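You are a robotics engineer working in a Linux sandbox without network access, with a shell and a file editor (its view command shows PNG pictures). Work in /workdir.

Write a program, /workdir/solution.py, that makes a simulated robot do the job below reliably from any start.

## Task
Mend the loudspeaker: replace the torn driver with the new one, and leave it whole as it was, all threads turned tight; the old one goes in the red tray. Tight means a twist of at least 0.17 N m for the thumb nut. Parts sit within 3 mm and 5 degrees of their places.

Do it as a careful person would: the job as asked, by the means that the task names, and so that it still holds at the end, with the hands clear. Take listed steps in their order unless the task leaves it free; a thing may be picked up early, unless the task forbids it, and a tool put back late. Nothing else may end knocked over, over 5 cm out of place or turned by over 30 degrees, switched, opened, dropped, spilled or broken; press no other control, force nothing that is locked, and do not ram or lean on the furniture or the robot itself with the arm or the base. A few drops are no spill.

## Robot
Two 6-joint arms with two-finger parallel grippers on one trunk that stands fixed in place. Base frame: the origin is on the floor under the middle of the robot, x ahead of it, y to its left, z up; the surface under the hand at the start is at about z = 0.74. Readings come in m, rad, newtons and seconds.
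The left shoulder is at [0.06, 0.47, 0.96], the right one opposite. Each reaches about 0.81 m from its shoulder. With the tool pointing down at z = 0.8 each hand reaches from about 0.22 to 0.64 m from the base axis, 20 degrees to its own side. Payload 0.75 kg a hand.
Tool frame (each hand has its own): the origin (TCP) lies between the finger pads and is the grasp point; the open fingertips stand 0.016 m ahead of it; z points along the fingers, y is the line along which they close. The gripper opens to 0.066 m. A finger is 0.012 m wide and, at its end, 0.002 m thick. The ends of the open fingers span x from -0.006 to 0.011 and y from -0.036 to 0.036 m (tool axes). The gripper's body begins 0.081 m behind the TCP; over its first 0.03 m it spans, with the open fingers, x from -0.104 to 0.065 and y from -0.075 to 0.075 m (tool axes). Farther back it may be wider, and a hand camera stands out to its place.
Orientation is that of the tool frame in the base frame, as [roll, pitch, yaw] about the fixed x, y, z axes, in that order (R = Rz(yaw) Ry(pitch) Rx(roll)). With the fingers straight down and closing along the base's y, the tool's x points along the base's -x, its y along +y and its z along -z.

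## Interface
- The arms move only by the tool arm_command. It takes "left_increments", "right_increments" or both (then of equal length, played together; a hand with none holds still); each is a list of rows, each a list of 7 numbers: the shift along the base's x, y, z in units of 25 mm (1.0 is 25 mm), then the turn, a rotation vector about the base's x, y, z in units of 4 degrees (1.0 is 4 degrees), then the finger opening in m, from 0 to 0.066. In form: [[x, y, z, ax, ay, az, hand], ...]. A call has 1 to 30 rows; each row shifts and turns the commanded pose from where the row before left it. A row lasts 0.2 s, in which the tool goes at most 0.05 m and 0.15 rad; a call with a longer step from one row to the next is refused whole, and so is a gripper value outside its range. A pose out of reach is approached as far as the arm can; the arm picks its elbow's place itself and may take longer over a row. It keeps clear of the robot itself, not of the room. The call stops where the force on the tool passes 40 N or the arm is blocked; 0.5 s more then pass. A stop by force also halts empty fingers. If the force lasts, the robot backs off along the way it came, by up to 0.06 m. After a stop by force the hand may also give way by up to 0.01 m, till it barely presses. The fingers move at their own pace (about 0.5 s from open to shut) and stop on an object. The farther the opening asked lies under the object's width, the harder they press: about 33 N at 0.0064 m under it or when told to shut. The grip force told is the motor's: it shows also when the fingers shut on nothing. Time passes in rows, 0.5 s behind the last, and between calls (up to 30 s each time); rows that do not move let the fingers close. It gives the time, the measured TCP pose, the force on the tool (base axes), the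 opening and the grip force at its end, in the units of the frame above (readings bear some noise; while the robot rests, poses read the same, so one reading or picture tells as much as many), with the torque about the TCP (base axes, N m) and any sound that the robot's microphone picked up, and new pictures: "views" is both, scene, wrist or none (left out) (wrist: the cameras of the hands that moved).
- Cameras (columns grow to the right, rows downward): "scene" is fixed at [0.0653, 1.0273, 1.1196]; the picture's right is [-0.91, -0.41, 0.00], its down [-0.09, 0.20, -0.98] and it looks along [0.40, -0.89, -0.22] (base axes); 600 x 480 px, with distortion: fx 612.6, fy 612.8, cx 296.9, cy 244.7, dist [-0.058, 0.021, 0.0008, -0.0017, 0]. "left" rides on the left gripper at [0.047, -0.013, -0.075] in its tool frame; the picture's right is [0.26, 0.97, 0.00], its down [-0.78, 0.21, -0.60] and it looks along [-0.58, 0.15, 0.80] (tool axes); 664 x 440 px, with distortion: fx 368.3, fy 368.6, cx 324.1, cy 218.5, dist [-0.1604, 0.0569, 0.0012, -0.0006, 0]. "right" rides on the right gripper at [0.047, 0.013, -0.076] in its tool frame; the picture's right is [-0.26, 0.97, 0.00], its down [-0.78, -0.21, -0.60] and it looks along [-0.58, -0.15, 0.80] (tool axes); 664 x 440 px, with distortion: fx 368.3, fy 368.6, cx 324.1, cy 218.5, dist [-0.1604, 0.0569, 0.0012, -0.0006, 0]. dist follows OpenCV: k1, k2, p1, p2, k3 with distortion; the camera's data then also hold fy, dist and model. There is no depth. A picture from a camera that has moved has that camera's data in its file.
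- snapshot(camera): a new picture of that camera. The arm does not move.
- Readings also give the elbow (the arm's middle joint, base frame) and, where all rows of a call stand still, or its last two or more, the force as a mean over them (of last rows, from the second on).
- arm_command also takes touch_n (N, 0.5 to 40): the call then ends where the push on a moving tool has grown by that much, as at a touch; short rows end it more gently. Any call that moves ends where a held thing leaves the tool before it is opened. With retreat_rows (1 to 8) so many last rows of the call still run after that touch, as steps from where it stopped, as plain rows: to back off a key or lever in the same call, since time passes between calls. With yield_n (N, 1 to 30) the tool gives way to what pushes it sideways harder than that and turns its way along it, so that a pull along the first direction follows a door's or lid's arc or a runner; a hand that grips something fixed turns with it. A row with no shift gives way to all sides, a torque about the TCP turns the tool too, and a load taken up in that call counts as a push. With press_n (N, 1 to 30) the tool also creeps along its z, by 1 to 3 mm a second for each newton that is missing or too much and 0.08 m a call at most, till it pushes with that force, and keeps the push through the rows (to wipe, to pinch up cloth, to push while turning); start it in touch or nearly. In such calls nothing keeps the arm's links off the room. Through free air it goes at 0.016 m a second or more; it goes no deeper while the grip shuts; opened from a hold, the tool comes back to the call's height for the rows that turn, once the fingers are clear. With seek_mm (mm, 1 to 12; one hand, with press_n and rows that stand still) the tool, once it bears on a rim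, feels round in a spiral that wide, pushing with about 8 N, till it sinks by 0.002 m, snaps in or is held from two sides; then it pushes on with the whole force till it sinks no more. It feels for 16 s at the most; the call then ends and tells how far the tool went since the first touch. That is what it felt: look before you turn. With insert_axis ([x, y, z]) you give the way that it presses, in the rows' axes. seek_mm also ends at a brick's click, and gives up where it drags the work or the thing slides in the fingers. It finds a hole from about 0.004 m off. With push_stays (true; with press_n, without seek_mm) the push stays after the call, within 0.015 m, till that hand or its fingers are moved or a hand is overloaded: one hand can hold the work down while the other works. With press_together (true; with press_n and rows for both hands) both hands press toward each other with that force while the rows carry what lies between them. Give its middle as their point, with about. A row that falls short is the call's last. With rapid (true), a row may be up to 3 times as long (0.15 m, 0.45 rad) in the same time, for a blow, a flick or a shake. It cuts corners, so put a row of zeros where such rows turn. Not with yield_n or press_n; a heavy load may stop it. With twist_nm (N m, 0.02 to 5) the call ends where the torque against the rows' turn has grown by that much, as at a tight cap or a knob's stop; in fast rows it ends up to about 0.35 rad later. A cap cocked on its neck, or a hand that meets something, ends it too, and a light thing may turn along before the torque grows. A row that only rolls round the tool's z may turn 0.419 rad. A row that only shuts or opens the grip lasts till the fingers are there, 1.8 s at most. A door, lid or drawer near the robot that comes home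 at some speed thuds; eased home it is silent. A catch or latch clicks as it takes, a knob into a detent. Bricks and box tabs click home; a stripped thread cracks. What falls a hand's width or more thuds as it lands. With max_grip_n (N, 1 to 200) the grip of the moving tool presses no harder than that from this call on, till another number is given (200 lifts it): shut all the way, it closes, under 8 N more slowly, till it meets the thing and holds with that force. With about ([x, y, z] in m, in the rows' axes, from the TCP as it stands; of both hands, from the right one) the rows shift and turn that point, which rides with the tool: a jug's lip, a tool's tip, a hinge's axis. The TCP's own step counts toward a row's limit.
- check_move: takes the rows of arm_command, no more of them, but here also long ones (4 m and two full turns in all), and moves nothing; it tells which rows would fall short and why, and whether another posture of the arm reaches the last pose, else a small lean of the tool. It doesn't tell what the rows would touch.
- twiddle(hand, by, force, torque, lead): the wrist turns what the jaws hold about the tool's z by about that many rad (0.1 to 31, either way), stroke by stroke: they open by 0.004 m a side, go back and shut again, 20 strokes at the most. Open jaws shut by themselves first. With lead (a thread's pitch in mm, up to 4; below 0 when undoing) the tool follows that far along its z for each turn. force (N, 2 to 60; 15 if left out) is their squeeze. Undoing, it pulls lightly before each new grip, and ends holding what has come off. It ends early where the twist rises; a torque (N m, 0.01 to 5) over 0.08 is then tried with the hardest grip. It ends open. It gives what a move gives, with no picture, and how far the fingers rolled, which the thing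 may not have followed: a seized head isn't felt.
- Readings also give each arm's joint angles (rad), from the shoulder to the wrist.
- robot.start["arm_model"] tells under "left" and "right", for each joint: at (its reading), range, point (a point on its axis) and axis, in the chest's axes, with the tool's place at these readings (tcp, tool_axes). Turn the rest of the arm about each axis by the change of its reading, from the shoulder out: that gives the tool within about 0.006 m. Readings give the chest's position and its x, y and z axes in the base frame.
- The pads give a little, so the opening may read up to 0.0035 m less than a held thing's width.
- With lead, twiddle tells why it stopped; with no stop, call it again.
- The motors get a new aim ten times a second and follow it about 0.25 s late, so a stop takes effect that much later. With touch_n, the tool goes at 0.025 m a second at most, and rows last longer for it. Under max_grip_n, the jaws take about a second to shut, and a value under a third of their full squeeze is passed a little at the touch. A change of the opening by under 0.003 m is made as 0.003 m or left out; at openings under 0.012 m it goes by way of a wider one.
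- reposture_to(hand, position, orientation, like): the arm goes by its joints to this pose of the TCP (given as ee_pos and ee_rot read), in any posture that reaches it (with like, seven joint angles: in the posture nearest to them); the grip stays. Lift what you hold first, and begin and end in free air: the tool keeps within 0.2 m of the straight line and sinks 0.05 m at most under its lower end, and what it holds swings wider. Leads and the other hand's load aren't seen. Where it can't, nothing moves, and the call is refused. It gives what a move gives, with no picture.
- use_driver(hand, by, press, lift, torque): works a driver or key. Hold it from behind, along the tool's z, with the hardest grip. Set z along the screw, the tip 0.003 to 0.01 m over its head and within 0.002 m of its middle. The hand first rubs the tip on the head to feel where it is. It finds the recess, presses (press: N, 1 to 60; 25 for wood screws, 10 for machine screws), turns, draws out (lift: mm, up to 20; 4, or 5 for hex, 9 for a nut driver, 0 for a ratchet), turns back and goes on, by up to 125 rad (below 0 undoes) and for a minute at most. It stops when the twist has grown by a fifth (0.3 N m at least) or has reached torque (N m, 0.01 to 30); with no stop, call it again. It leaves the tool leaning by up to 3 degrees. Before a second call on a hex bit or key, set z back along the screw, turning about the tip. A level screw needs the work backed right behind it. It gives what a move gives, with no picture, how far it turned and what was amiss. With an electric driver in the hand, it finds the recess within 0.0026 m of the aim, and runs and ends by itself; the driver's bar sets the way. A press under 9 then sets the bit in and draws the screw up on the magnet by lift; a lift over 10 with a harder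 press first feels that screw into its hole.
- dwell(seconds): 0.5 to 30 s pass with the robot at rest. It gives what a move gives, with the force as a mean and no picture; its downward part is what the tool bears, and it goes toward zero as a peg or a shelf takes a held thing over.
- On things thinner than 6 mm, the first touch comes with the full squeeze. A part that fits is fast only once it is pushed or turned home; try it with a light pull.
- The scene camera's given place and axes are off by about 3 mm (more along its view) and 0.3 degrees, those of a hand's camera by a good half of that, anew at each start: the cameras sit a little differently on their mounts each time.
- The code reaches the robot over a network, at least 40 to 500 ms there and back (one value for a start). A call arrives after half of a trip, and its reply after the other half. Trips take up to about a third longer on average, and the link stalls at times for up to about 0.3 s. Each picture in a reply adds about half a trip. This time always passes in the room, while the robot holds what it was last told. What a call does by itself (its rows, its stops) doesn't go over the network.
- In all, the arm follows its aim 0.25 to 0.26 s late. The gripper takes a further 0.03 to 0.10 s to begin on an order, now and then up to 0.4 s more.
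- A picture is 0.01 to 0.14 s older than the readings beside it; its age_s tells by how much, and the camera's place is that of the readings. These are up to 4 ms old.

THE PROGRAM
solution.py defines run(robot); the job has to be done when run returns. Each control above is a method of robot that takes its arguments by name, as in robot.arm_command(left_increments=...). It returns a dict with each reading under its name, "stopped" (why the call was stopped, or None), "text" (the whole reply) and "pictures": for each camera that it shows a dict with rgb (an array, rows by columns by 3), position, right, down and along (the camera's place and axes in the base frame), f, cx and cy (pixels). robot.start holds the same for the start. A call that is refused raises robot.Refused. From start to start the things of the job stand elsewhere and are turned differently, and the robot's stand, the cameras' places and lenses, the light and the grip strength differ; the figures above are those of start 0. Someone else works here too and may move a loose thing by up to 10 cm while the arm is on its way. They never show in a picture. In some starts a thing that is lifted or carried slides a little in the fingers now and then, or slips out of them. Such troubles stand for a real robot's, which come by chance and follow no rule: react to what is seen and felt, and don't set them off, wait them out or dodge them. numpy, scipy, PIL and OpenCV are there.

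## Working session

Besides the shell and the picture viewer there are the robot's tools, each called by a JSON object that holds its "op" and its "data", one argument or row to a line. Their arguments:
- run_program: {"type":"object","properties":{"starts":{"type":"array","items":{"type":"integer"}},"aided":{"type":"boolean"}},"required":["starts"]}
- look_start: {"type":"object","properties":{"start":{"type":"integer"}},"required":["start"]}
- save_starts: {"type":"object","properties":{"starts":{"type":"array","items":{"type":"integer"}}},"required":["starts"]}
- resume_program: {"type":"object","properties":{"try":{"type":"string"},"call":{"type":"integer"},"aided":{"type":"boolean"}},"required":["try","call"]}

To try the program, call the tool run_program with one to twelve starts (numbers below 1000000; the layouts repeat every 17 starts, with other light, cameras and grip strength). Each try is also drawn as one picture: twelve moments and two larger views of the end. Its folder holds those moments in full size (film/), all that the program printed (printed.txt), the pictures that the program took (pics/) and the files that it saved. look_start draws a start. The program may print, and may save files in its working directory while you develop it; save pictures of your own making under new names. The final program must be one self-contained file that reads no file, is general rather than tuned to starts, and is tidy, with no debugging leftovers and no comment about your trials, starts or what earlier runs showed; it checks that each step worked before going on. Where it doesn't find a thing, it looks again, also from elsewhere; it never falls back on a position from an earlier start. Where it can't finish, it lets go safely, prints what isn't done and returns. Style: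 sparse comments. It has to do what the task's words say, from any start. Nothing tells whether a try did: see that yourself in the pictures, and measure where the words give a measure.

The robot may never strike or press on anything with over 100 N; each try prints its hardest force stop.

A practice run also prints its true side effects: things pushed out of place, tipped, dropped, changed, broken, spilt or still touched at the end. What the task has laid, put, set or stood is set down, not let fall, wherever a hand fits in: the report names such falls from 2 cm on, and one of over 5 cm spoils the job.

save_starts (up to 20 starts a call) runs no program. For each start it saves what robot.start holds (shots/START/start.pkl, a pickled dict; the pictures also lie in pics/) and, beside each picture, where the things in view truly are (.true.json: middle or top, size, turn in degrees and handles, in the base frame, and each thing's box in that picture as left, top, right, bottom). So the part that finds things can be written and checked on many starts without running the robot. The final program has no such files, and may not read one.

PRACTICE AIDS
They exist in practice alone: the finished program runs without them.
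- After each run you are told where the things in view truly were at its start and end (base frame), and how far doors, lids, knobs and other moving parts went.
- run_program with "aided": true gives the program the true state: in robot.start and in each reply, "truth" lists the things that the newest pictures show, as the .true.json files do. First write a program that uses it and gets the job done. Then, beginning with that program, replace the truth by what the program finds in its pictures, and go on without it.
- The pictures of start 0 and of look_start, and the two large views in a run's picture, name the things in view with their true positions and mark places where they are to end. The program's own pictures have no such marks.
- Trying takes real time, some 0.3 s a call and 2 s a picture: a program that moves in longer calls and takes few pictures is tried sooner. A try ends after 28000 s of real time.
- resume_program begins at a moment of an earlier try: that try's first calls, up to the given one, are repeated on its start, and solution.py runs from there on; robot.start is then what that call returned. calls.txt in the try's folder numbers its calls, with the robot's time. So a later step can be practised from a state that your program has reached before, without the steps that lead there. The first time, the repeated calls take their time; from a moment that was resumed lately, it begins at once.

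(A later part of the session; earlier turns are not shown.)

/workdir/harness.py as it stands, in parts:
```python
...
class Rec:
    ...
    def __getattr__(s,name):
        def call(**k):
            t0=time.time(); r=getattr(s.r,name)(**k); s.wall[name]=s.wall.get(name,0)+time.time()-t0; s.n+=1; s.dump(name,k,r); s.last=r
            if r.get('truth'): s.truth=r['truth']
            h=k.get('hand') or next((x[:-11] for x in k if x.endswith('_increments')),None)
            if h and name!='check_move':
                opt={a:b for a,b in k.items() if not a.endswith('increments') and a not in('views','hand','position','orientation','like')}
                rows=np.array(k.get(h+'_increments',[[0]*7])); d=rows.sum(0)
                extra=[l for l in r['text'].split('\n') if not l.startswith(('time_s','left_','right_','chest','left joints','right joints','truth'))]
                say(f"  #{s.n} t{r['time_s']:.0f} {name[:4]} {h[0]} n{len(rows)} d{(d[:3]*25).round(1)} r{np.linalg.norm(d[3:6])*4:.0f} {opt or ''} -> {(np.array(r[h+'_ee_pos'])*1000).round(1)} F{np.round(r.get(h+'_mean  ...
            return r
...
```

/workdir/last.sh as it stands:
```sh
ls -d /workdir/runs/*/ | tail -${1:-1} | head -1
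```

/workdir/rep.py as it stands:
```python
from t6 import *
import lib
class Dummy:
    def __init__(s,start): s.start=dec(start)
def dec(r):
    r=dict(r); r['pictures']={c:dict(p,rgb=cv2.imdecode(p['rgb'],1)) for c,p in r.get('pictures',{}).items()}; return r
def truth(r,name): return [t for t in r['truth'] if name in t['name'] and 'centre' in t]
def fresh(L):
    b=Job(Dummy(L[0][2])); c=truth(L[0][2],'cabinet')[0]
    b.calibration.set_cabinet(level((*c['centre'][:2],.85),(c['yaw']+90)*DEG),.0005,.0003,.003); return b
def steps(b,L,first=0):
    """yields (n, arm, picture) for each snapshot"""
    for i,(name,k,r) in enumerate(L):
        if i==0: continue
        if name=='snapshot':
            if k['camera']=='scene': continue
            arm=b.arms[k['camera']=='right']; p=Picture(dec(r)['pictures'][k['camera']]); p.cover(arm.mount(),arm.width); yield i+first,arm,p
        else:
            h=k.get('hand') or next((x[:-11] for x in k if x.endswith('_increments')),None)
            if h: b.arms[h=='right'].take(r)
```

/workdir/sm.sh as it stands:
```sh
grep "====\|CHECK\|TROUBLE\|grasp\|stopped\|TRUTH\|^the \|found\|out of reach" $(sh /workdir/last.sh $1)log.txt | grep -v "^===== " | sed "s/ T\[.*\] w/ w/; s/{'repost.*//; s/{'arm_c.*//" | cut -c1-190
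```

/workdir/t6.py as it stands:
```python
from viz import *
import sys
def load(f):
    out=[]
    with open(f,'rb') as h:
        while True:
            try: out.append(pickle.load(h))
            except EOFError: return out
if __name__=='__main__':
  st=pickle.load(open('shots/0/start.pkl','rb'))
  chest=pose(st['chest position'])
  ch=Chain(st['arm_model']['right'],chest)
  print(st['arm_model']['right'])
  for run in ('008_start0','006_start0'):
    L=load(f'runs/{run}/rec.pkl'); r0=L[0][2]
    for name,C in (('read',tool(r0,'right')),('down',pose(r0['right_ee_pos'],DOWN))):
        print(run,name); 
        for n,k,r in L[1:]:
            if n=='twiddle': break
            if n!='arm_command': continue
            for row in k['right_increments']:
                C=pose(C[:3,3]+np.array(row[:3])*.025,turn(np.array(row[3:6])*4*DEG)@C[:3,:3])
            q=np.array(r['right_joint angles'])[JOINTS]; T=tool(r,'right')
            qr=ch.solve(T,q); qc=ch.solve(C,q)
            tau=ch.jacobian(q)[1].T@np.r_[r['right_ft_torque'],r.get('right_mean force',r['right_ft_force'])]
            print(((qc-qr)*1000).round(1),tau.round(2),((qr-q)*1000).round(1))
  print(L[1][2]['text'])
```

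View /workdir/v/m_w.jpg

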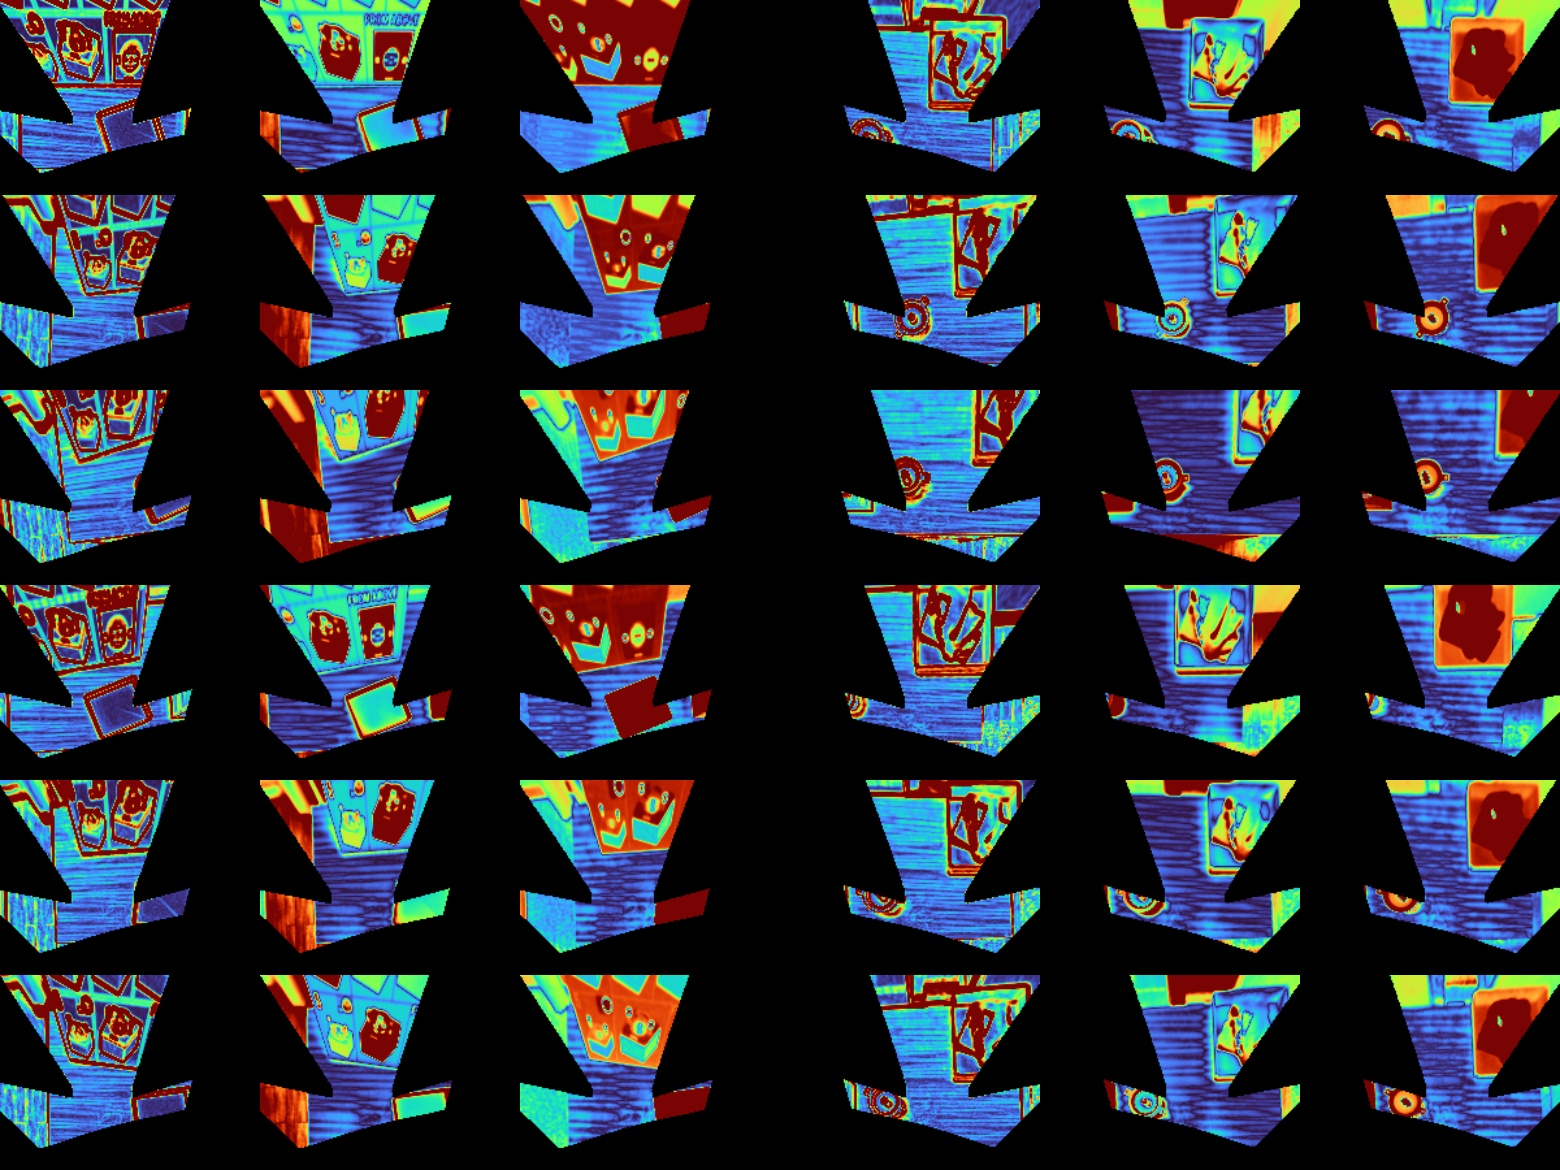

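```bash
cd /workdir; cat > t16.py <<'EOF'
from rep import *
import glob,collections,re
C=collections.Counter()
for f in sorted(glob.glob('runs/*/rec.pkl')):
    for name,k,r in load(f):
        for l in r['text'].split('\n'):
            if not l.startswith(('time_s','left_','right_','chest','left joints','right joints','truth')): C[name,re.sub(r'[-\d.]+','#',l)[:170]]+=1
        if r['stopped']: C['STOP',re.sub(r'[-\d.]+','#',r['stopped'])[:200]]+=1
for k,v in C.items(): print(v,k)
EOF
python3 t16.py; grep -n "left the\|slip" runs/*/log.txt | cut -c1-260 | head; cat runs/022_start10/printed.txt | head -20; sh sm.sh 7 | head -80
```

```text
302 ('snapshot', 'taken')
5 ('twiddle', 'fingers rolled: #')
5 ('twiddle', 'strokes: #')
1 ('twiddle', 'stopped: the grip shut on nothing')
1 ('STOP', 'the grip shut on nothing')
1 ('twiddle', 'stopped: the jaws are shut, and hold nothing')
1 ('STOP', 'the jaws are shut, and hold nothing')
1 ('check_move', 'right hand would fall short: row # (row #: the arm is stretched; short by # m and # rad; no clear posture reaches the last pose from here)')
5 ('arm_command', 'stopped in row # (right hand): the held thing left the tool; the commanded pose is now the measured one')
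5 ('STOP', 'stopped in row # (right hand): the held thing left the tool; the commanded pose is now the measured one')
5 ('start', 'taken')
1 ('arm_command', 'right hand out of reach, approached as far as the arm can: row # (row #: joint # at its end (# is at the shoulder); short by # m and # rad)')
35 ('arm_command', 'left hand out of reach, approached as far as the arm can: row # (row #: joint # at its end (# is at the shoulder); short by # m and # rad)')
1 ('arm_command', 'stopped in row # (left hand): the held thing left the tool; the commanded pose is now the measured one')
1 ('STOP', 'stopped in row # (left hand): the held thing left the tool; the commanded pose is now the measured one')
2 ('arm_command', 'stops so far: #, the hardest at # N')
1 ('arm_command', 'stopped in row # (left hand): the force on the tool passed its limit at # N (the readings are from after the stop); the commanded pose is now the measured one')
1 ('STOP', 'stopped in row # (left hand): the force on the tool passed its limit at # N (the readings are from after the stop); the commanded pose is now the measured one')
1 ('reposture_to', 'stops so far: #, the hardest at # N')
1 ('arm_command', 'heard: thud')
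1 ('arm_command', 'stopped in row # (right hand): the torque grew by the amount asked; the commanded pose is now the measured one')
1 ('STOP', 'stopped in row # (right hand): the torque grew by the amount asked; the commanded pose is now the measured one')
runs/013_start0/log.txt:76:  #47 t98 arm_ r n9 d[ 1.5  1.3 74.9] r2  -> [364.6 -72.4 915.2] F[ 0.8  1.6 -1.7] T[0.07, -0.08, -0.01] w0.0 g26 stopped in row 7 (right hand): the held thing left the tool; the commanded pose is now the measured one
runs/014_start0/log.txt:12:  #47 t98 arm_ r n9 d[ 1.3  1.4 74.4] r2  -> [364.4 -72.  912.7] F[-0.1  0.8 -2.2] T[0.07, -0.09, 0.02] w0.0 g26 stopped in row 7 (right hand): the held thing left the tool; the commanded pose is now the measured one
runs/014_start0/log.txt:16:the right nut has left the fingers
runs/018_start0/log.txt:109:  #135 t210 arm_ r n1 d[0. 0. 0.] r3  -> [400.3 -66.9 902.7] F[-1.5 -1.9 -0.6] T[0.08, -0.1, -0.03] w0.0 g23 stopped in row 1 (right hand): the held thing left the tool; the commanded pose is now the measured one
runs/019_start1/log.txt:34:  #22 t46 arm_ l n30 d[0. 0. 0.] r0  -> [447.4  11.7 904.9] F[-3.   3.1 -1.1] T[-0.04, -0.01, 0.02] w20.0 g0 stopped in row 13 (left hand): the held thing left the tool; the commanded pose is now the measured one
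runs/019_start8/log.txt:19:  #12 t18 arm_ r n30 d[0. 0. 0.] r0  -> [514.7 -38.  899.6] F[-2.4 -2.9 -0.4] T[0.06, -0.05, 0.02] w20.6 g0 stopped in row 4 (right hand): the held thing left the tool; the commanded pose is now the measured one
runs/020_start8/log.txt:44:  #23 t34 arm_ r n30 d[0. 0. 0.] r0  -> [483.1 -33.8 908.1] F[2.4 2.9 3.1] T[-0.09, 0.09, -0.05] w21.4 g2 stopped in row 13 (right hand): the held thing left the tool; the commanded pose is now the measured one
runs/022_start1/log.txt:316:the torn driver has left the fingers
runs/022_start1/log.txt:317:TROUBLE the torn driver has left the fingers
     TRUTH thumb nut [0.409, 0.118, 0.894] -114.0 0
     TRUTH thumb nut [0.41, -0.016, 0.888] -90.0 0
     TRUTH loudspeaker cabinet [0.41, 0.051, 0.816] -90.0 0
=== CHECKPOINT undo0 at call 25, wall 122 
--- grasp left nut left lean 0 rel -0 headings -44 -44 gaps 8.8 3.0 0.9s
     TRUTH thumb nut [0.364, 0.12, 0.857] -115.0 0
     TRUTH thumb nut [0.41, -0.016, 0.888] -90.0 0
     TRUTH loudspeaker cabinet [0.41, 0.051, 0.816] -90.0 0
=== CHECKPOINT park0 at call 44, wall 154 
     TRUTH thumb nut [0.364, 0.119, 0.857] -116.0 0
     TRUTH thumb nut [0.408, -0.018, 0.894] 179.0 0
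     TRUTH loudspeaker cabinet [0.409, 0.049, 0.816] -91.0 0
=== CHECKPOINT undo1 at call 83, wall 277 
--- grasp right nut right lean 2 rel -0 headings 60 60 gaps 8.9 2.8 0.8s
     TRUTH thumb nut [0.364, 0.119, 0.857] -116.0 0
     TRUTH thumb nut [0.362, -0.021, 0.857] 180.0 0
     TRUTH loudspeaker cabinet [0.409, 0.049, 0.816] -91.0 0
=== CHECKPOINT park1 at call 101, wall 307 
--- grasp guard left lean 0 rel -0 headings 0 30 gaps 20.0 20.0 0.0s
     TRUTH speaker guard [0.372, 0.596, 0.749] -60.0 0
=== CHECKPOINT guard_off at call 121, wall 349 
--- grasp left sleeve left lean 0 rel -0 headings -46 -61 gaps 7.0 7.0 0.0s
     TRUTH spacer sleeve [0.337, 0.08, 0.861] -106.0 0
     TRUTH spacer sleeve [0.408, -0.018, 0.865] -91.0 0
     TRUTH loudspeaker cabinet [0.409, 0.049, 0.816] -91.0 0
=== CHECKPOINT sleeve_off0 at call 138, wall 384 
--- grasp right sleeve right lean 2 rel -0 headings 60 60 gaps 6.7 6.8 0.0s
     TRUTH spacer sleeve [0.337, 0.08, 0.861] -106.0 0
     TRUTH spacer sleeve [0.339, 0.02, 0.861] -94.0 0
     TRUTH loudspeaker cabinet [0.409, 0.049, 0.816] -91.0 0
=== CHECKPOINT sleeve_off1 at call 157, wall 416 
--- grasp torn driver left lean 0 rel -50 headings -50 -20 gaps 18.9 20.0 0.0s
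     TRUTH torn driver [0.393, 0.346, 0.779] -62.0 0
     TRUTH loudspeaker cabinet [0.409, 0.049, 0.816] -91.0 0
=== CHECKPOINT torn at call 183, wall 459 
--- grasp new driver right lean 18 rel 30 headings 21 30 gaps 20.0 9.6 0.2s
     TRUTH new driver [0.409, 0.049, 0.836] 89.0 0
     TRUTH loudspeaker cabinet [0.409, 0.049, 0.816] -91.0 0
=== CHECKPOINT new at call 215, wall 510 
--- grasp right sleeve right lean 2 rel -0 headings 59 59 gaps 6.8 6.5 0.0s
     TRUTH spacer sleeve [0.337, 0.08, 0.861] -106.0 0
     TRUTH spacer sleeve [0.407, -0.018, 0.865] -94.0 0
     TRUTH loudspeaker cabinet [0.409, 0.049, 0.816] -91.0 0
=== CHECKPOINT sleeve_on1 at call 241, wall 551 
--- grasp left sleeve left lean 0 rel -0 headings -61 -45 gaps 7.0 6.6 0.0s
     TRUTH spacer sleeve [0.409, 0.116, 0.865] -91.0 0
     TRUTH spacer sleeve [0.407, -0.018, 0.865] -94.0 0
     TRUTH loudspeaker cabinet [0.409, 0.049, 0.816] -91.0 0
=== CHECKPOINT sleeve_on0 at call 269, wall 593 
--- grasp guard left lean 0 rel -0 headings 30 -0 gaps 20.0 20.0 0.0s
     TRUTH speaker guard [0.408, 0.049, 0.885] -91.0 0
     TRUTH loudspeaker cabinet [0.409, 0.049, 0.816] -91.0 0
=== CHECKPOINT guard_on at call 306, wall 654 
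--- grasp right nut right lean 2 rel -0 headings 59 59 gaps 2.8 9.1 0.8s
     TRUTH thumb nut [0.364, 0.118, 0.857] -116.0 0
     TRUTH thumb nut [0.408, -0.018, 0.894] 180.0 0
     TRUTH loudspeaker cabinet [0.409, 0.049, 0.816] -91.0 0
=== CHECKPOINT nut_on1 at call 325, wall 686 
  #344 t550 arm_ r n30 d[0. 0. 0.] r0 {'twist_nm': 0.12} -> [405.7 -21.9 898.8] F[1.9 3.4 0.7] w35.6 g0 stopped in row 16 (right hand): the torque grew by the amount asked; the commanded pos
     TRUTH thumb nut [0.364, 0.118, 0.857] -117.0 0
     TRUTH thumb nut [0.406, -0.02, 0.888] 152.0 0
     TRUTH loudspeaker cabinet [0.408, 0.047, 0.816] -92.0 0
=== CHECKPOINT tight1 at call 356, wall 772 
--- grasp left nut left lean 0 rel -0 headings -46 -46 gaps 3.0 9.1 0.9s
     TRUTH thumb nut [0.409, 0.115, 0.894] -117.0 0
     TRUTH thumb nut [0.406, -0.019, 0.888] 152.0 0
     TRUTH loudspeaker cabinet [0.408, 0.048, 0.816] -91.0 0
=== CHECKPOINT nut_on0 at call 377, wall 805 
     TRUTH thumb nut [0.408, 0.116, 0.888] -137.0 0
     TRUTH thumb nut [0.406, -0.018, 0.888] 152.0 0
     TRUTH loudspeaker cabinet [0.407, 0.049, 0.816] -91.0 0
=== CHECKPOINT tight0 at call 428, wall 922 
     TRUTH thumb nut [0.408, 0.116, 0.888] -137.0 0
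     TRUTH thumb nut [0.406, -0.018, 0.888] 152.0 0
     TRUTH loudspeaker cabinet [0.407, 0.049, 0.816] -91.0 0
=== CHECKPOINT end at call 430, wall 924 
```

```bash
cd /workdir; sed -n '/===== torn/,/CHECKPOINT sleeve_on1/p' runs/022_start10/log.txt | sed 's/ T\[.*\] w/ w/; s/arm_ //' | cut -c1-200 | head -190
```

```text
===== torn
  #159 t299 repo r n1 d[0 0 0] r0  -> [ 264.3 -402.6 1021.5] F[1.2 0.5 1.2] w27.2 g0
--- grasp torn driver left lean 0 rel -50 headings -50 -20 gaps 18.9 20.0 0.0s
  #160 t303 l n13 d[ 139.3 -361.2  -96.2] r33  -> [411.4  39.5 919.5] F[-3.1  4.9 -0.5] w35.6 g0
      miss [-2.9  0.  -0.1] [-0.   0.1  0. ] dq [ -551.  1232. -1281.     1.    66.    26.] lag [ -2. -17.   4.   1.  -3.   2.] sag [-22.  -5.  -0.]
  look #161 l 1.6s cab 0.80/182 jump [ 0.07 -0.04 -0.09 |  -0.39   0.16  -0.29] rn:0.71/106 rs:0.86/6 td:0.66/558
  #162 t304 l n1 d[-2.6  3.3 -0.2] r1  -> [409.8  41.4 918.7] F[ 0.8 -1.6  0.9] w35.6 g0
      corr [ 0.1  0.1  0.4 -3.1 -0.3  0. ] > [ 0.1 -0.8 -0.1 -0.5 -0.2  0.7] cmd [  0.  -0.   0.  -0.  21. -11.] got [ 0.  4. -5.  2. 17. -8.] lag [ -2. -22.  10.  -0.   0.  -1.]
    sink from [ -0.5   0.2 -56.6]
  #163 t306 l n6 d[  0.9  -1.3 -53.1] r1  -> [409.4  41.7 870.8] F[-0.2 -0.6  0.7] w32.0 g0
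      miss [ 0.2 -0.2  0.2] [-0.2 -0.4  0. ] dq [  -2.   20.  125.   -5. -154.   -1.] lag [ -2. -14.  13.   1. -15.   0.] sag [-24.  -1.  -4.]
  #164 t307 l n1 d[-0.6  0.7 -6. ] r1  -> [408.4  42.5 865.4] F[-0.5 -1.   0.8] w32.0 g0
  #165 t308 l n1 d[ 1.6 -2.  -1.9] r1  -> [408.1  42.6 859.8] F[-2.4  3.5 -0.1] w32.0 g0
      corr [-0.2 -0.5 -0.   0.9  0.1 -2. ] > [-0.1 -0.9 -0.1  1.3  0.2  3.6] cmd [ -0.   4.  -0.   0. -15.   0.] got [ 0. 11. -1.  1. -3. -1.] lag [ -1. -11.  -2.   1. -11.   2.]
    sink True [ 0.9 -0.7  2.7]
  #166 t309 l n1 d[ 1.7 -2.1 18.2] r2  -> [409.   41.6 862. ] F[ 2.2 -3.1 -2.8] w32.0 g0
      corr [-0.1 -0.9 -0.1  1.1  0.2  2.7] > [-0.1 -0.4 -0.1 -0.3  0.2  0.6] cmd [  0. -33.   0.  -0.  -0.  -0.] got [ 0. -4.  0.  0. -5. -1.] lag [ -2. -40.  -2.   1.  -6.   3.]
  #167 t310 l n2 d[0. 0. 0.] r0  -> [409.   41.9 862.4] F[ 1.6 -1.9 -0.4] w20.4 g33
  #168 t312 l n7 d[-0.7  2.2 59. ] r0  -> [407.8  42.4 909.7] F[ 1.7 -1.6 -5.1] w20.4 g33
      miss [1.5 0.7 9.5] [-0.2 -0.7  0.4] dq [ -1. -37. -92.   2. 134.   9.] lag [  3. -49. -23.   6.  11.  -1.] sag [-28.  -6.   0.]
  look #169 l 1.8s cab 0.78/123 jump [ 0.11 -0.13 -0.04 |  -0.19  -0.19   0.00] rn:0.71/56 rs:0.59/40 td:0.68/720 
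      held torn driver [ 0.24 -0.01 -49.56 |   2.32   0.05  13.25] in cab [ 0.36  0.54 -0.28 |  -0.84   0.84  48.24]
  #170 t314 l n4 d[-39.6   3.3  44.8] r1  -> [372.1  42.  961.1] F[ 4.1 -5.8 -3.9] w20.4 g33
      miss [1.2 1.7 5.9] [ 0.  -0.7  0.1] dq [ -52. -118.   40.    3.   78.  -58.] lag [  0. -49.  -6.   3.   6.  -1.] sag [-30.  -9.   1.]
  #171 t317 l n10 d[ 22.7 304.7  -6.8] r30  -> [393.1 348.4 969.2] F[ 3.4 -1.6 -4.1] w20.4 g33
      miss [ 0.8 -2.1 -3.3] [-0.2  0.6 -0.2] dq [ 584. -632.  921.   -8. -313.   50.] lag [ -2. -32.  -5.   2.  -2.   2.] sag [-26. -10.   1.]
  look #172 l 1.6s cab 0.42/29 jump [ 0.00 -0.00  0.00 |  -0.00  -0.00   0.00] td:0.67/718 
      held torn driver [ 0.32  0.02 -49.56 |   2.35   0.07  13.27] in cab [-0.20 -0.58 30.53 | -20.43 301.91 108.31]
  #173 t319 l n6 d[   2.6   -4.1 -150.4] r2  -> [395.2 345.6 828.2] F[-0.3 -0.2 -2.1] w20.4 g33
      miss [-0.9 -1.  -1.5] [ 0.   0.5 -0.2] dq [  -1.  249.  210.    2. -463.   -4.] lag [-5. -6. -5.  1.  3. -1.] sag [-24. -11.   3.]
    sink from [ -1.2  -0.6 -21.5]
  #174 t321 l n3 d[  1.4  -1.7 -16.7] r0  -> [394.7 344.3 811.2] F[ 0.3 -0.3 -3.7] w20.4 g32
      miss [ 1.   0.3 -0.2] [ 0.2 -0.2 -0.1] dq [ -2.  47.   2.   5. -37.   3.] lag [-6. -7. -5. -5. -5. -4.] sag [-23. -11.   2.]
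  #175 t321 l n1 d[-0.2  0.1 -4. ] r0  -> [394.9 344.  807.8] F[-0.2 -0.4 -2.8] w20.4 g33
      corr [ 0.2 -0.2 -0.1 -0.3  0.4 -4. ] > [ 0.2 -0.4 -0.1 -0.5  0.5 -0.5] cmd [ 0. 11.  0.  0. -7.  0.] got [-1. 10. -1. -2. -7. -2.] lag [-5. -6. -4. -3. -5. -3.]
  #176 t322 l n1 d[-1.5  0.6 -3.8] r1  -> [395.1 343.9 806.5] F[-1.2  2.   6.7] w20.4 g33
  #177 t323 l n1 d[-1.   0.4 -2.5] r0  -> [395.1 343.9 806.4] F[-0.3  1.5 10.1] w20.4 g33
  #178 t324 l n1 d[-1.   0.4 -2.3] r0  -> [395.3 343.9 806.2] F[-2.   1.8 16.2] w20.4 g33
  #179 t325 l n1 d[-3.1  1.2 -2.1] r1  -> [395.3 343.8 806.1] F[-0.8  1.1 16.6] w20.4 g33
      corr [ 0.1 -0.4 -0.1 -2.3  0.5 -2.2] > [ 0.1 -0.5 -0.1 -2.3  0.6 -2.1] cmd [-0.  6.  0. -0. 12. -0.] got [-0.  1. -2.  0.  2.  1.] lag [-5. 18. -2. -1.  9. -1.]
    sink False [-0.7  0.8  0.9]
  #180 t326 l n3 d[0. 0. 3.] r0  -> [390.4 345.2 800.7] F[-0.4  0.1  0.4] w32.4 g0
  #181 t328 l n5 d[ 7.9 -2.8 54.4] r2  -> [392.8 344.8 844.4] F[ 0.8 -0.6 -2.3] w32.4 g0
      miss [-3.4 -0.3 -4.5] [-0.1  0.6  0. ] dq [  -1. -104.  -33.   -3.  128.   -2.] lag [ -2. -29. -11.   3.   1.   4.] sag [-20.  -8.  -0.]
  look #182 l 1.5s cab 0.00/0 jump [ 0.00 -0.00 -0.00 |  -0.00   0.00   0.00] gg:0.90/5 td:0.72/628
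  #183 t330 l n5 d[-2.   1.2 77. ] r0  -> [393.5 344.3 920.6] F[ 0.5 -0.3 -2.6] w32.4 g0
      miss [-1.8  0.7 -2.8] [0.1 0.7 0.3] dq [  -1. -144. -101.    3.  236.    8.] lag [ -1. -28. -14.   1.   8.  -2.] sag [-18.  -7.   1.]
     TRUTH torn driver [0.393, 0.346, 0.779] -62.0 0
     TRUTH loudspeaker cabinet [0.409, 0.049, 0.816] -91.0 0
=== CHECKPOINT torn at call 183, wall 459 {'reposture_to': 12, 'arm_command': 375, 'snapshot': 52}
===== new
  #185 t332 repo l n1 d[0 0 0] r0  -> [ 271.6  399.5 1019.7] F[ 2.  -0.3  0.3] w32.4 g0
--- grasp new driver right lean 18 rel 30 headings 21 30 gaps 20.0 9.6 0.2s
  #186 t334 r n7 d[ 91.9 180.8 -48.9] r18  -> [ 352.3 -225.3  970.4] F[-1.5 -1.8  0.6] w36.0 g0
      miss [ 2.3 -0.9 -2.5] [-0.   0.4 -0. ] dq [ 440.  424. -184. -146. -507.  443.] lag [ -1.  -3. -10.  -1. -11.  -1.] sag [-26.   4.  -8.]
  look #187 r 1.7s cab 0.59/131 jump [ 0.07  0.08  0.34 |  -0.53   0.22  -1.64] rn:0.66/60 nd:0.78/179
  #188 t337 r n5 d[  -0.5   -4.4 -137.2] r1  -> [ 352.8 -226.1  837. ] F[-0.5  0.9  2. ] w36.0 g0
      miss [ 2.9 -1.7 -0.6] [-0.1  0.1 -0.4] dq [  -6.  250.  204.  -90. -445.  106.] lag [-6. -2. -0. -3. -8.  5.] sag [-22.  -0.  -6.]
  look #189 r 1.6s cab 0.75/12 jump [ 0.00 -0.00 -0.00 |   0.00   0.00   0.00] nd:0.71/737
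  #190 t338 r n1 d[ 3.6  1.8 -0.7] r1  -> [ 356.1 -224.9  835.7] F[-0.3 -0.4  1.4] w36.0 g0
      corr [-0.1  0.1 -0.6  4.  -1.3 -0. ] > [-0.1  1.1  0.3  0.6 -0.1  1.3] cmd [ -0.   6.  -0. -24. -22.  30.] got [ -1.   7.   1. -21. -21.  35.] lag [-5. -3. -1. -6. -9. -0.]
    sink from [  0.5   0.3 -34.7]
  #191 t340 r n3 d[  5.8   5.3 -21.7] r0  -> [ 359.6 -222.5  810.7] F[-2.6 -1.8  1. ] w32.0 g0
      miss [-0.8  0.4 -1. ] [0.1 0.5 0.1] dq [ -1.  80.  -8. -38. -59.  37.] lag [ -5.  -5. -12.   5.  -2. -10.] sag [-21.  -0.  -3.]
  #192 t340 r n1 d[-1.1 -1.  -4.1] r1  -> [ 359.6 -223.1  807.3] F[-2.4 -1.5  2. ] w32.0 g0
  #193 t341 r n1 d[-1.1 -1.1 -4. ] r1  -> [ 359.2 -223.3  804.7] F[-1.5 -1.   0.5] w32.0 g0
  #194 t342 r n1 d[-1.9 -0.8 -2. ] r1  -> [ 358.  -224.2  802.2] F[-2.1 -1.5  1. ] w32.0 g0
      corr [ 0.2 -0.2  0.  -2.1  0.7 -2. ] > [-0.2 -0.7 -0.  -0.5  0.5  0.5] cmd [ -0.   4.  -0.  13.   6. -11.] got [ -4.   6.   0.  21.   1. -22.] lag [-1. -4. -9.  1.  5. -0.]
    sink True [-1.1 -0.3 -0.8]
  #195 t344 r n2 d[0. 0. 0.] r0  -> [ 357.8 -224.7  802.1] F[-1.3 -1.4  0.2] w20.4 g33
  #196 t346 r n9 d[ -3.4   0.3 177. ] r3  -> [ 353.4 -224.6  965.2] F[ 0.4  1.2 -6.3] w20.4 g33
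      miss [ 3.  -1.8  1.1] [-0.2 -0.3 -0.2] dq [   6. -344. -195.  144.  520. -175.] lag [ -1. -30. -17.  -4.  -1.   2.] sag [-19.  -3.  -4.]
  look #197 r 1.8s cab 0.49/144 jump [ 0.04  0.01 -0.23 |  -0.03   0.11   0.33] rn:0.65/53 nd:0.57/750 
      held new driver [ 4.31 15.67 28.95 |   4.69   0.11  14.27] in cab [ 0.54 -1.46 -7.48 | -52.43 -271.98 103.02]
  #198 t349 r n9 d[ 17.8 271.3  -6.8] r8  -> [373.   45.2 960.1] F[-3.3 -5.8 -5. ] w20.4 g33
      miss [ 3.2 -0.3  8.4] [ 0.1 -1.   0.1] dq [  320.   879. -1363.   -11.   544.   122.] lag [  0.   1. -49.  -1.  13.  -4.] sag [-17. -16.   1.]
  #199 t350 r n3 d[ 37.7   1.6 -44.5] r1  -> [410.9  43.1 915.5] F[-4.3 -5.2 -5.3] w20.4 g33
      miss [2.9 3.3 5.1] [ 0.  -0.4  0.2] dq [-60.  95. -30.  14. -82. -47.] lag [  3.  14. -74.   2.  21.  -5.] sag [-11. -32.   9.]
  look #200 r 1.8s cab 0.54/71 jump [-0.16 -0.06  0.09 |   0.07  -1.12  -0.14] ln:0.70/47 nd:0.60/748 
      held new driver [ 4.17 15.87 28.91 |   4.74   0.07  14.30] in cab [-0.13  0.50 -0.36 |   1.09  -3.39  51.98]
  #201 t352 r n1 d[-1.3  3.   4. ] r1  -> [411.1  47.4 918.2] F[-2.6 -6.3 -4.6] w20.4 g32
      corr [-0.3 -0.4  0.2  2.2  2.8  5. ] > [-0.6  0.3  0.1 -1.5  0.5  2.3] cmd [  4.  -0. -11.  -0.  -0.   0.] got [  2.  13. -32.   4.   6.  -1.] lag [  5.   1. -53.  -1.  15.  -4.]
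    sink from [ -1.3  -1.  -11.7]
  #202 t353 r n1 d[-0.1 -0.2 -4.9] r0  -> [410.1  48.8 913.5] F[-3.6 -6.7 -4.8] w20.4 g33
  #203 t354 r n1 d[-0.3 -2.7 -5.3] r1  -> [409.2  46.6 907.2] F[-3.  -5.8 -4.9] w20.4 g33
      corr [-0.5 -0.2 -0.1 -1.6 -1.1 -2. ] > [-0.3 -0.9 -0.2  0.8 -0.5  4.3] cmd [ 0. -0. 16. -6. -0.  0.] got [-0. -3. 24. -2. -9. -1.] lag [  3.  -6. -41.  -5.  13.  -1.]
    sink True [ 0.7  0.1 -0.6]
  look #204 r 1.5s cab 0.53/101 jump [-0.18 -0.08 -0.11 |   0.03   0.21  -0.54] ln:0.76/70 nd:0.59/749 
      held new driver [ 4.17 15.90 28.91 |   4.75   0.08  14.27] in cab [-0.40  0.87  0.22 |  -0.68  -0.44  44.19]
  #205 t355 r n1 d[ 1.4  2.4 15.3] r2  -> [411.3  49.1 913.8] F[ 1.9  2.3 -3.7] w20.4 g33
      corr [-0.5 -0.8 -0.3  1.1 -0.3  2.8] > [-0.5  0.3  0.2 -2.4  0.  -3.8] cmd [  0. -23.   0.  -0. -11.   8.] got [  0.   1. -20.  -3.   1.   8.] lag [  3. -30. -21.  -3.   0.  -1.]
  #206 t356 r n1 d[ -2.8  -4.8 -25. ] r3  -> [409.2  46.2 901. ] F[-2.2 -4.7 -4.7] w20.4 g33
      corr [-0.5  0.3  0.2 -2.4  0.  -3.8] > [-0.3 -2.1 -0.4  1.7 -0.   9.3] cmd [ 0. 38.  0. -0. 22. -6.] got [  0.  36. -33.   1.  37. -15.] lag [  2. -28.  12.  -4. -15.   8.]
  #207 t357 r n1 d[ 0.4  0.6 10.9] r1  -> [409.2  46.2 896.8] F[ 4.2  5.5 -5. ] w20.4 g33
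      corr [-0.3 -2.1 -0.4  1.7 -0.   9.3] > [-0.2 -2.2 -0.2  1.7 -0.  13.5] cmd [  0. -17.   0.  -0.  -0.   7.] got [  1.   2.  11.  -2. -10.   4.] lag [  2. -47.   1.  -2.  -5.  11.]
  #208 t358 r n1 d[ 0.3  0.5 14. ] r1  -> [409.   46.3 899.2] F[ 4.6  6.9 -7.8] w20.4 g33
      corr [-0.2 -2.2 -0.2  1.7 -0.  13.5] > [-0.3 -2.2 -0.2  1.8 -0.3 11.1] cmd [  0. -22.   0.  -0.  -0.   4.] got [ -0.   1. -11.   2.   9.  -1.] lag [  2. -71.  12.  -4. -14.  16.]
  #209 t359 r n1 d[ 0.1  0.2 12.4] r1  -> [409.1  46.1 897.7] F[ 7.6 10.9 -8.4] w20.4 g33
      corr [-0.3 -2.2 -0.2  1.8 -0.3 11.1] > [-0.2 -2.1  0.1  1.8 -0.1 12.6] cmd [  0. -20.   0.  -0.  -0.   4.] got [  0.  -5.  14.  -2. -11.   7.] lag [  2. -86.  -2.  -2.  -4.  12.]
  #210 t360 r n1 d[ 0.   0.  13.6] r1  -> [408.8  46.1 900.3] F[  7.8  12.6 -10.1] w20.4 g33
      corr [-0.2 -2.1  0.1  1.8 -0.1 12.6] > [-0.2 -2.1  0.2  2.  -0.3 10. ] cmd [  0. -22.   0.  -0.  -0.   0.] got [  1.   1. -10.  -0.  10.   1.] lag [   1. -109.    8.   -2.  -13.   11.]
    sink from [1.2 1.2 6. ]
    sink True [1.2 1.2 6. ]
  look #211 r 1.8s cab 0.65/118 jump [-0.16 -0.04 -0.11 |  -0.11  -0.11   0.08] ln:0.73/102 nd:0.57/742 
      held new driver [ 3.93 16.03 28.04 |   4.66   0.06  14.35] in cab [-1.39  1.56  0.71 |  -0.96  -1.16  36.82]
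    sink from [  1.    1.2 -36.8]
  #212 t362 r n5 d[  2.8   5.1 -35.6] r2  -> [410.2  47.3 863.7] F[11.5 18.7 -0.5] w20.4 g33
      miss [-0.1  0.4  7.4] [-0.1 -0.8  0.3] dq [   3.  -18.  161.  -17. -161.   45.] lag [   4. -105.   -2.   -6.   -7.    6.] sag [-28. -24.   5.]
    sink True [-0.7 -0.5 -0.2]
  #213 t363 r n3 d[0. 0. 3.] r0  -> [410.7  47.  864.2] F[11.9 18.9 -3.8] w32.4 g0
  #214 t364 r n2 d[-2.6 -3.8  6.7] r4  -> [410.8  48.4 930. ] F[-2.2 -5.3 -0.5] w32.4 g0
      miss [-1.  -0.7 -9. ] [-0.2  0.8 -0.1] dq [  -0.    9. -236.   11.  210.  -34.] lag [  3.  -5. -22.  -2.   5.  -1.] sag [-28. -21.   3.]
  look #215 r 1.5s cab 0.64/279 jump [-0.08 -0.06 -0.20 |   0.16  -0.22  -0.17] ln:0.64/12 nd:0.70/595
     TRUTH new driver [0.409, 0.049, 0.836] 89.0 0
     TRUTH loudspeaker cabinet [0.409, 0.049, 0.816] -91.0 0
=== CHECKPOINT new at call 215, wall 510 {'reposture_to': 13, 'arm_command': 411, 'snapshot': 62}
===== sleeve_on1
--- grasp right sleeve right lean 2 rel -0 headings 59 59 gaps 6.8 6.5 0.0s
  #216 t367 r n6 d[-72.1 -29.5  16. ] r34  -> [339.3  19.3 933. ] F[4.3 6.3 1.4] w32.4 g0
      miss [ 0.2 -0.4 -4.1] [-0.   0.5 -0.1] dq [  29. -179.  306.  149.   77. -516.] lag [  3. -31. -20.   0.  11.  -1.] sag [-24. -23.   5.]
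  look #217 r 1.4s cab 0.64/387 jump [-0.02 -0.12  0.20 |   1.12   0.25   0.23] ln:0.71/25 rn:0.61/124 rs:0.53/89 nd:0.70/556
    sink from [  1.7   0.3 -60.9]
  #218 t370 r n7 d[  4.1   1.9 -65.4] r1  -> [340.5  20.3 882.6] F[0.6 1.  1.1] w27.2 g0
      miss [-0.3 -0.6 -2. ] [ 0.   0.4 -0. ] dq [  -0.   22.  126.   -2. -149.   -0.] lag [ -0.  -1. -26.  -1.  10.  -3.] sag [-21. -27.   8.]
  #219 t370 r n1 d[-0.2 -0.4 -4. ] r0  -> [340.3  19.8 878.9] F[-3.9 -3.  -0.2] w27.2 g0
  #220 t371 r n1 d[-0.3 -0.5 -4. ] r0  -> [339.6  19.4 874.8] F[-2.6 -4.2  0.1] w27.2 g0
  #221 t372 r n1 d[-0.1 -0.2 -2. ] r0  -> [339.8  19.7 874.7] F[-0.4  0.   0.6] w27.2 g0
  #222 t373 r n1 d[-0.1 -0.2 -2. ] r0  -> [340.5  19.  870.5] F[-2.5 -5.  -0.4] w27.2 g0
    sink True [0.2 0.6 1.6]
  #223 t374 r n2 d[0. 0. 0.] r0  -> [340.6  19.1 870.5] F[-1.8 -3.3  1. ] w13.2 g33
  #224 t377 r n10 d[ 0.8  1.3 80.5] r3  -> [341.3  21.2 934.7] F[ 3.2  6.  -0.2] w13.2 g33
      miss [-1.8 -0.2 -5.8] [ 0.1  0.7 -0. ] dq [  -0.  -37. -145.    3.  156.   -2.] lag [ -1. -30. -25.   3.  10.  -4.] sag [-19. -23.   7.]
  look #225 r 1.7s cab 0.65/360 jump [-0.02  0.06  0.06 |   0.18  -0.33  -0.07] rn:0.62/125 ls:0.76/6 rs:0.49/103 nd:0.74/319 
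      held right sleeve [-0.63  1.68  0.01 |   2.06   0.04  21.31] in cab [ 1.06 -0.73 59.40 | -68.47 -26.79  64.47]
  #226 t379 r n4 d[ 69.4 -40.9 -19.7] r2  -> [412.1 -20.6 929.8] F[-4.1 -5.  -1. ] w13.2 g33
      miss [-0.8  3.4 -2.5] [0.1 0.4 0.5] dq [-142.   48.  -73.   -6.   36. -142.] lag [  3.   0. -34.  -1.  16.  -5.] sag [-17. -24.   9.]
  look #227 r 1.3s cab 0.60/344 jump [ 0.01  0.10 -0.07 |  -0.29   0.19   0.24] rn:0.70/40 ls:0.58/92 rs:0.50/104 nd:0.61/382 
      held right sleeve [-0.65  1.84  0.02 |   2.09   0.04  21.24] in cab [-0.01 -0.36 59.39 |   3.45 -68.58  59.39]
  #228 t380 r n1 d[-3.   2.2 -2.8] r0  -> [409.9 -18.9 927.4] F[-1.7 -1.9  1.4] w13.2 g33
      corr [ 0.1  0.3  0.5 -0.8  3.7 -2.4] > [ 0.1  0.   0.1 -0.7  0.9 -0. ] cmd [ 6.  5.  0.  0. -0.  0.] got [ 5.  6. -4.  1.  3. -1.] lag [  5.  -2. -29.  -1.  13.  -4.]
    sink from [ -1.1  -0.  -14. ]
  #229 t382 r n1 d[-0.1 -0.1 -4. ] r0  -> [409.6 -19.3 923.2] F[-1.3 -1.  -0.6] w13.2 g34
  #230 t382 r n1 d[-0.1 -0.2 -4.1] r0  -> [409.1 -18.8 918.9] F[0.8 1.  0.3] w13.2 g33
    sink True [-0.2  0.  -5.5]
  look #231 r 1.3s cab 0.62/349 jump [ 0.01  0.07  0.05 |   0.03   0.05   0.18] rn:0.63/70 ls:0.41/94 rs:0.45/104 nd:0.61/368 
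      held right sleeve [-0.48  1.82  0.01 |   2.16   0.05  21.09] in cab [-0.50  0.35 59.97 |   0.02 -67.11  48.52]
    sink from [-0.   0.1 -5.5]
  #232 t384 r n1 d[-0.1 -0.2 -4. ] r0  -> [408.6 -19.6 915. ] F[-4.2 -4.7 -1.3] w13.2 g33
  #233 t384 r n1 d[ 1.8  2.4 -3.8] r1  -> [409.7 -18.3 911.3] F[-3.8 -5.8  0.1] w13.2 g33
      corr [ 0.5 -1.2 -0.   1.1  0.2 -4. ] > [ 0.4 -1.1  0.4 -0.7  0.3 -0.3] cmd [  0.   7.   0.   0. -16.  11.] got [-0.  9. -5.  0. -6.  7.] lag [  3.  -2. -29.   2.   4.   2.]
  #234 t385 r n1 d[-0.1 -0.1 -2. ] r0  -> [409.9 -18.  911.3] F[-2.9 -4.4  1.7] w13.2 g33
  #235 t386 r n1 d[-2.2 -2.8 -5.8] r1  -> [408.5 -18.8 904.7] F[-4.1 -4.8 -0.6] w13.2 g33
      corr [ 0.5 -1.   0.5 -1.2  0.3 -2. ] > [ 0.4 -1.9  0.5  0.6 -0.4  4.6] cmd [-0. -0. 19.  0. -0.  0.] got [ 0. 12. -1.  3.  5.  0.] lag [  2. -10. -10.   1.   1.  -1.]
    sink True [0.9 0.5 8.6]
  look #236 r 1.7s cab 0.57/359 jump [ 0.24 -0.07 -0.05 |  -0.07  -0.84   0.23] rn:0.60/95 ls:0.38/95 rs:0.43/103 nd:0.61/352 
      held right sleeve [-0.19  1.83 -0.00 |   2.28   0.03  20.87] in cab [-1.61  1.76 59.39 |  -0.76 -66.62  34.66]
    sink from [  0.8  -0.4 -30.7]
  #237 t388 r n2 d[ 4.2 -0.  -8.7] r4  -> [409.9 -18.8 879.8] F[ 4.6  6.4 -0.4] w13.2 g33
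      miss [-0.8  0.1  1.7] [ 0.  -0.1 -0.2] dq [  -6.  -35.  149.   11. -149.  -17.] lag [ -3. -42.  -3.   4.  -1.   0.] sag [-21. -20.   7.]
  #238 t389 r n1 d[ -1.7  -2.2 -23.8] r2  -> [408.6 -18.9 874.5] F[-2.7 -3.9  1.5] w13.2 g33
    sink True [ 0.5 -1.  -0.6]
  #239 t390 r n3 d[0. 0. 3.] r0  -> [408.6 -20.2 875. ] F[-3.6 -5.  -0.3] w27.2 g0
  #240 t392 r n7 d[ 0.2  0.2 63.5] r1  -> [408.6 -20.3 925.3] F[-0.7 -0.8 -0.9] w27.2 g0
      miss [0.3 0.1 2.1] [ 0.  -0.3 -0.1] dq [   0.    5. -177.   -1.  178.   -1.] lag [ -2. -26. -23.   1.   6.   1.] sag [-21. -18.   5.]
  look #241 r 1.5s cab 0.63/375 jump [ 0.08  0.06 -0.05 |   0.02   1.23   0.01] rn:0.61/76 ls:0.65/37 rs:0.63/83 nd:0.63/490
     TRUTH spacer sleeve [0.337, 0.08, 0.861] -106.0 0
     TRUTH spacer sleeve [0.407, -0.018, 0.865] -94.0 0
     TRUTH loudspeaker cabinet [0.409, 0.049, 0.816] -91.0 0
=== CHECKPOINT sleeve_on1 at call 241, wall 551 {'reposture_to': 13, 'arm_command': 443, 'snapshot': 69}
```

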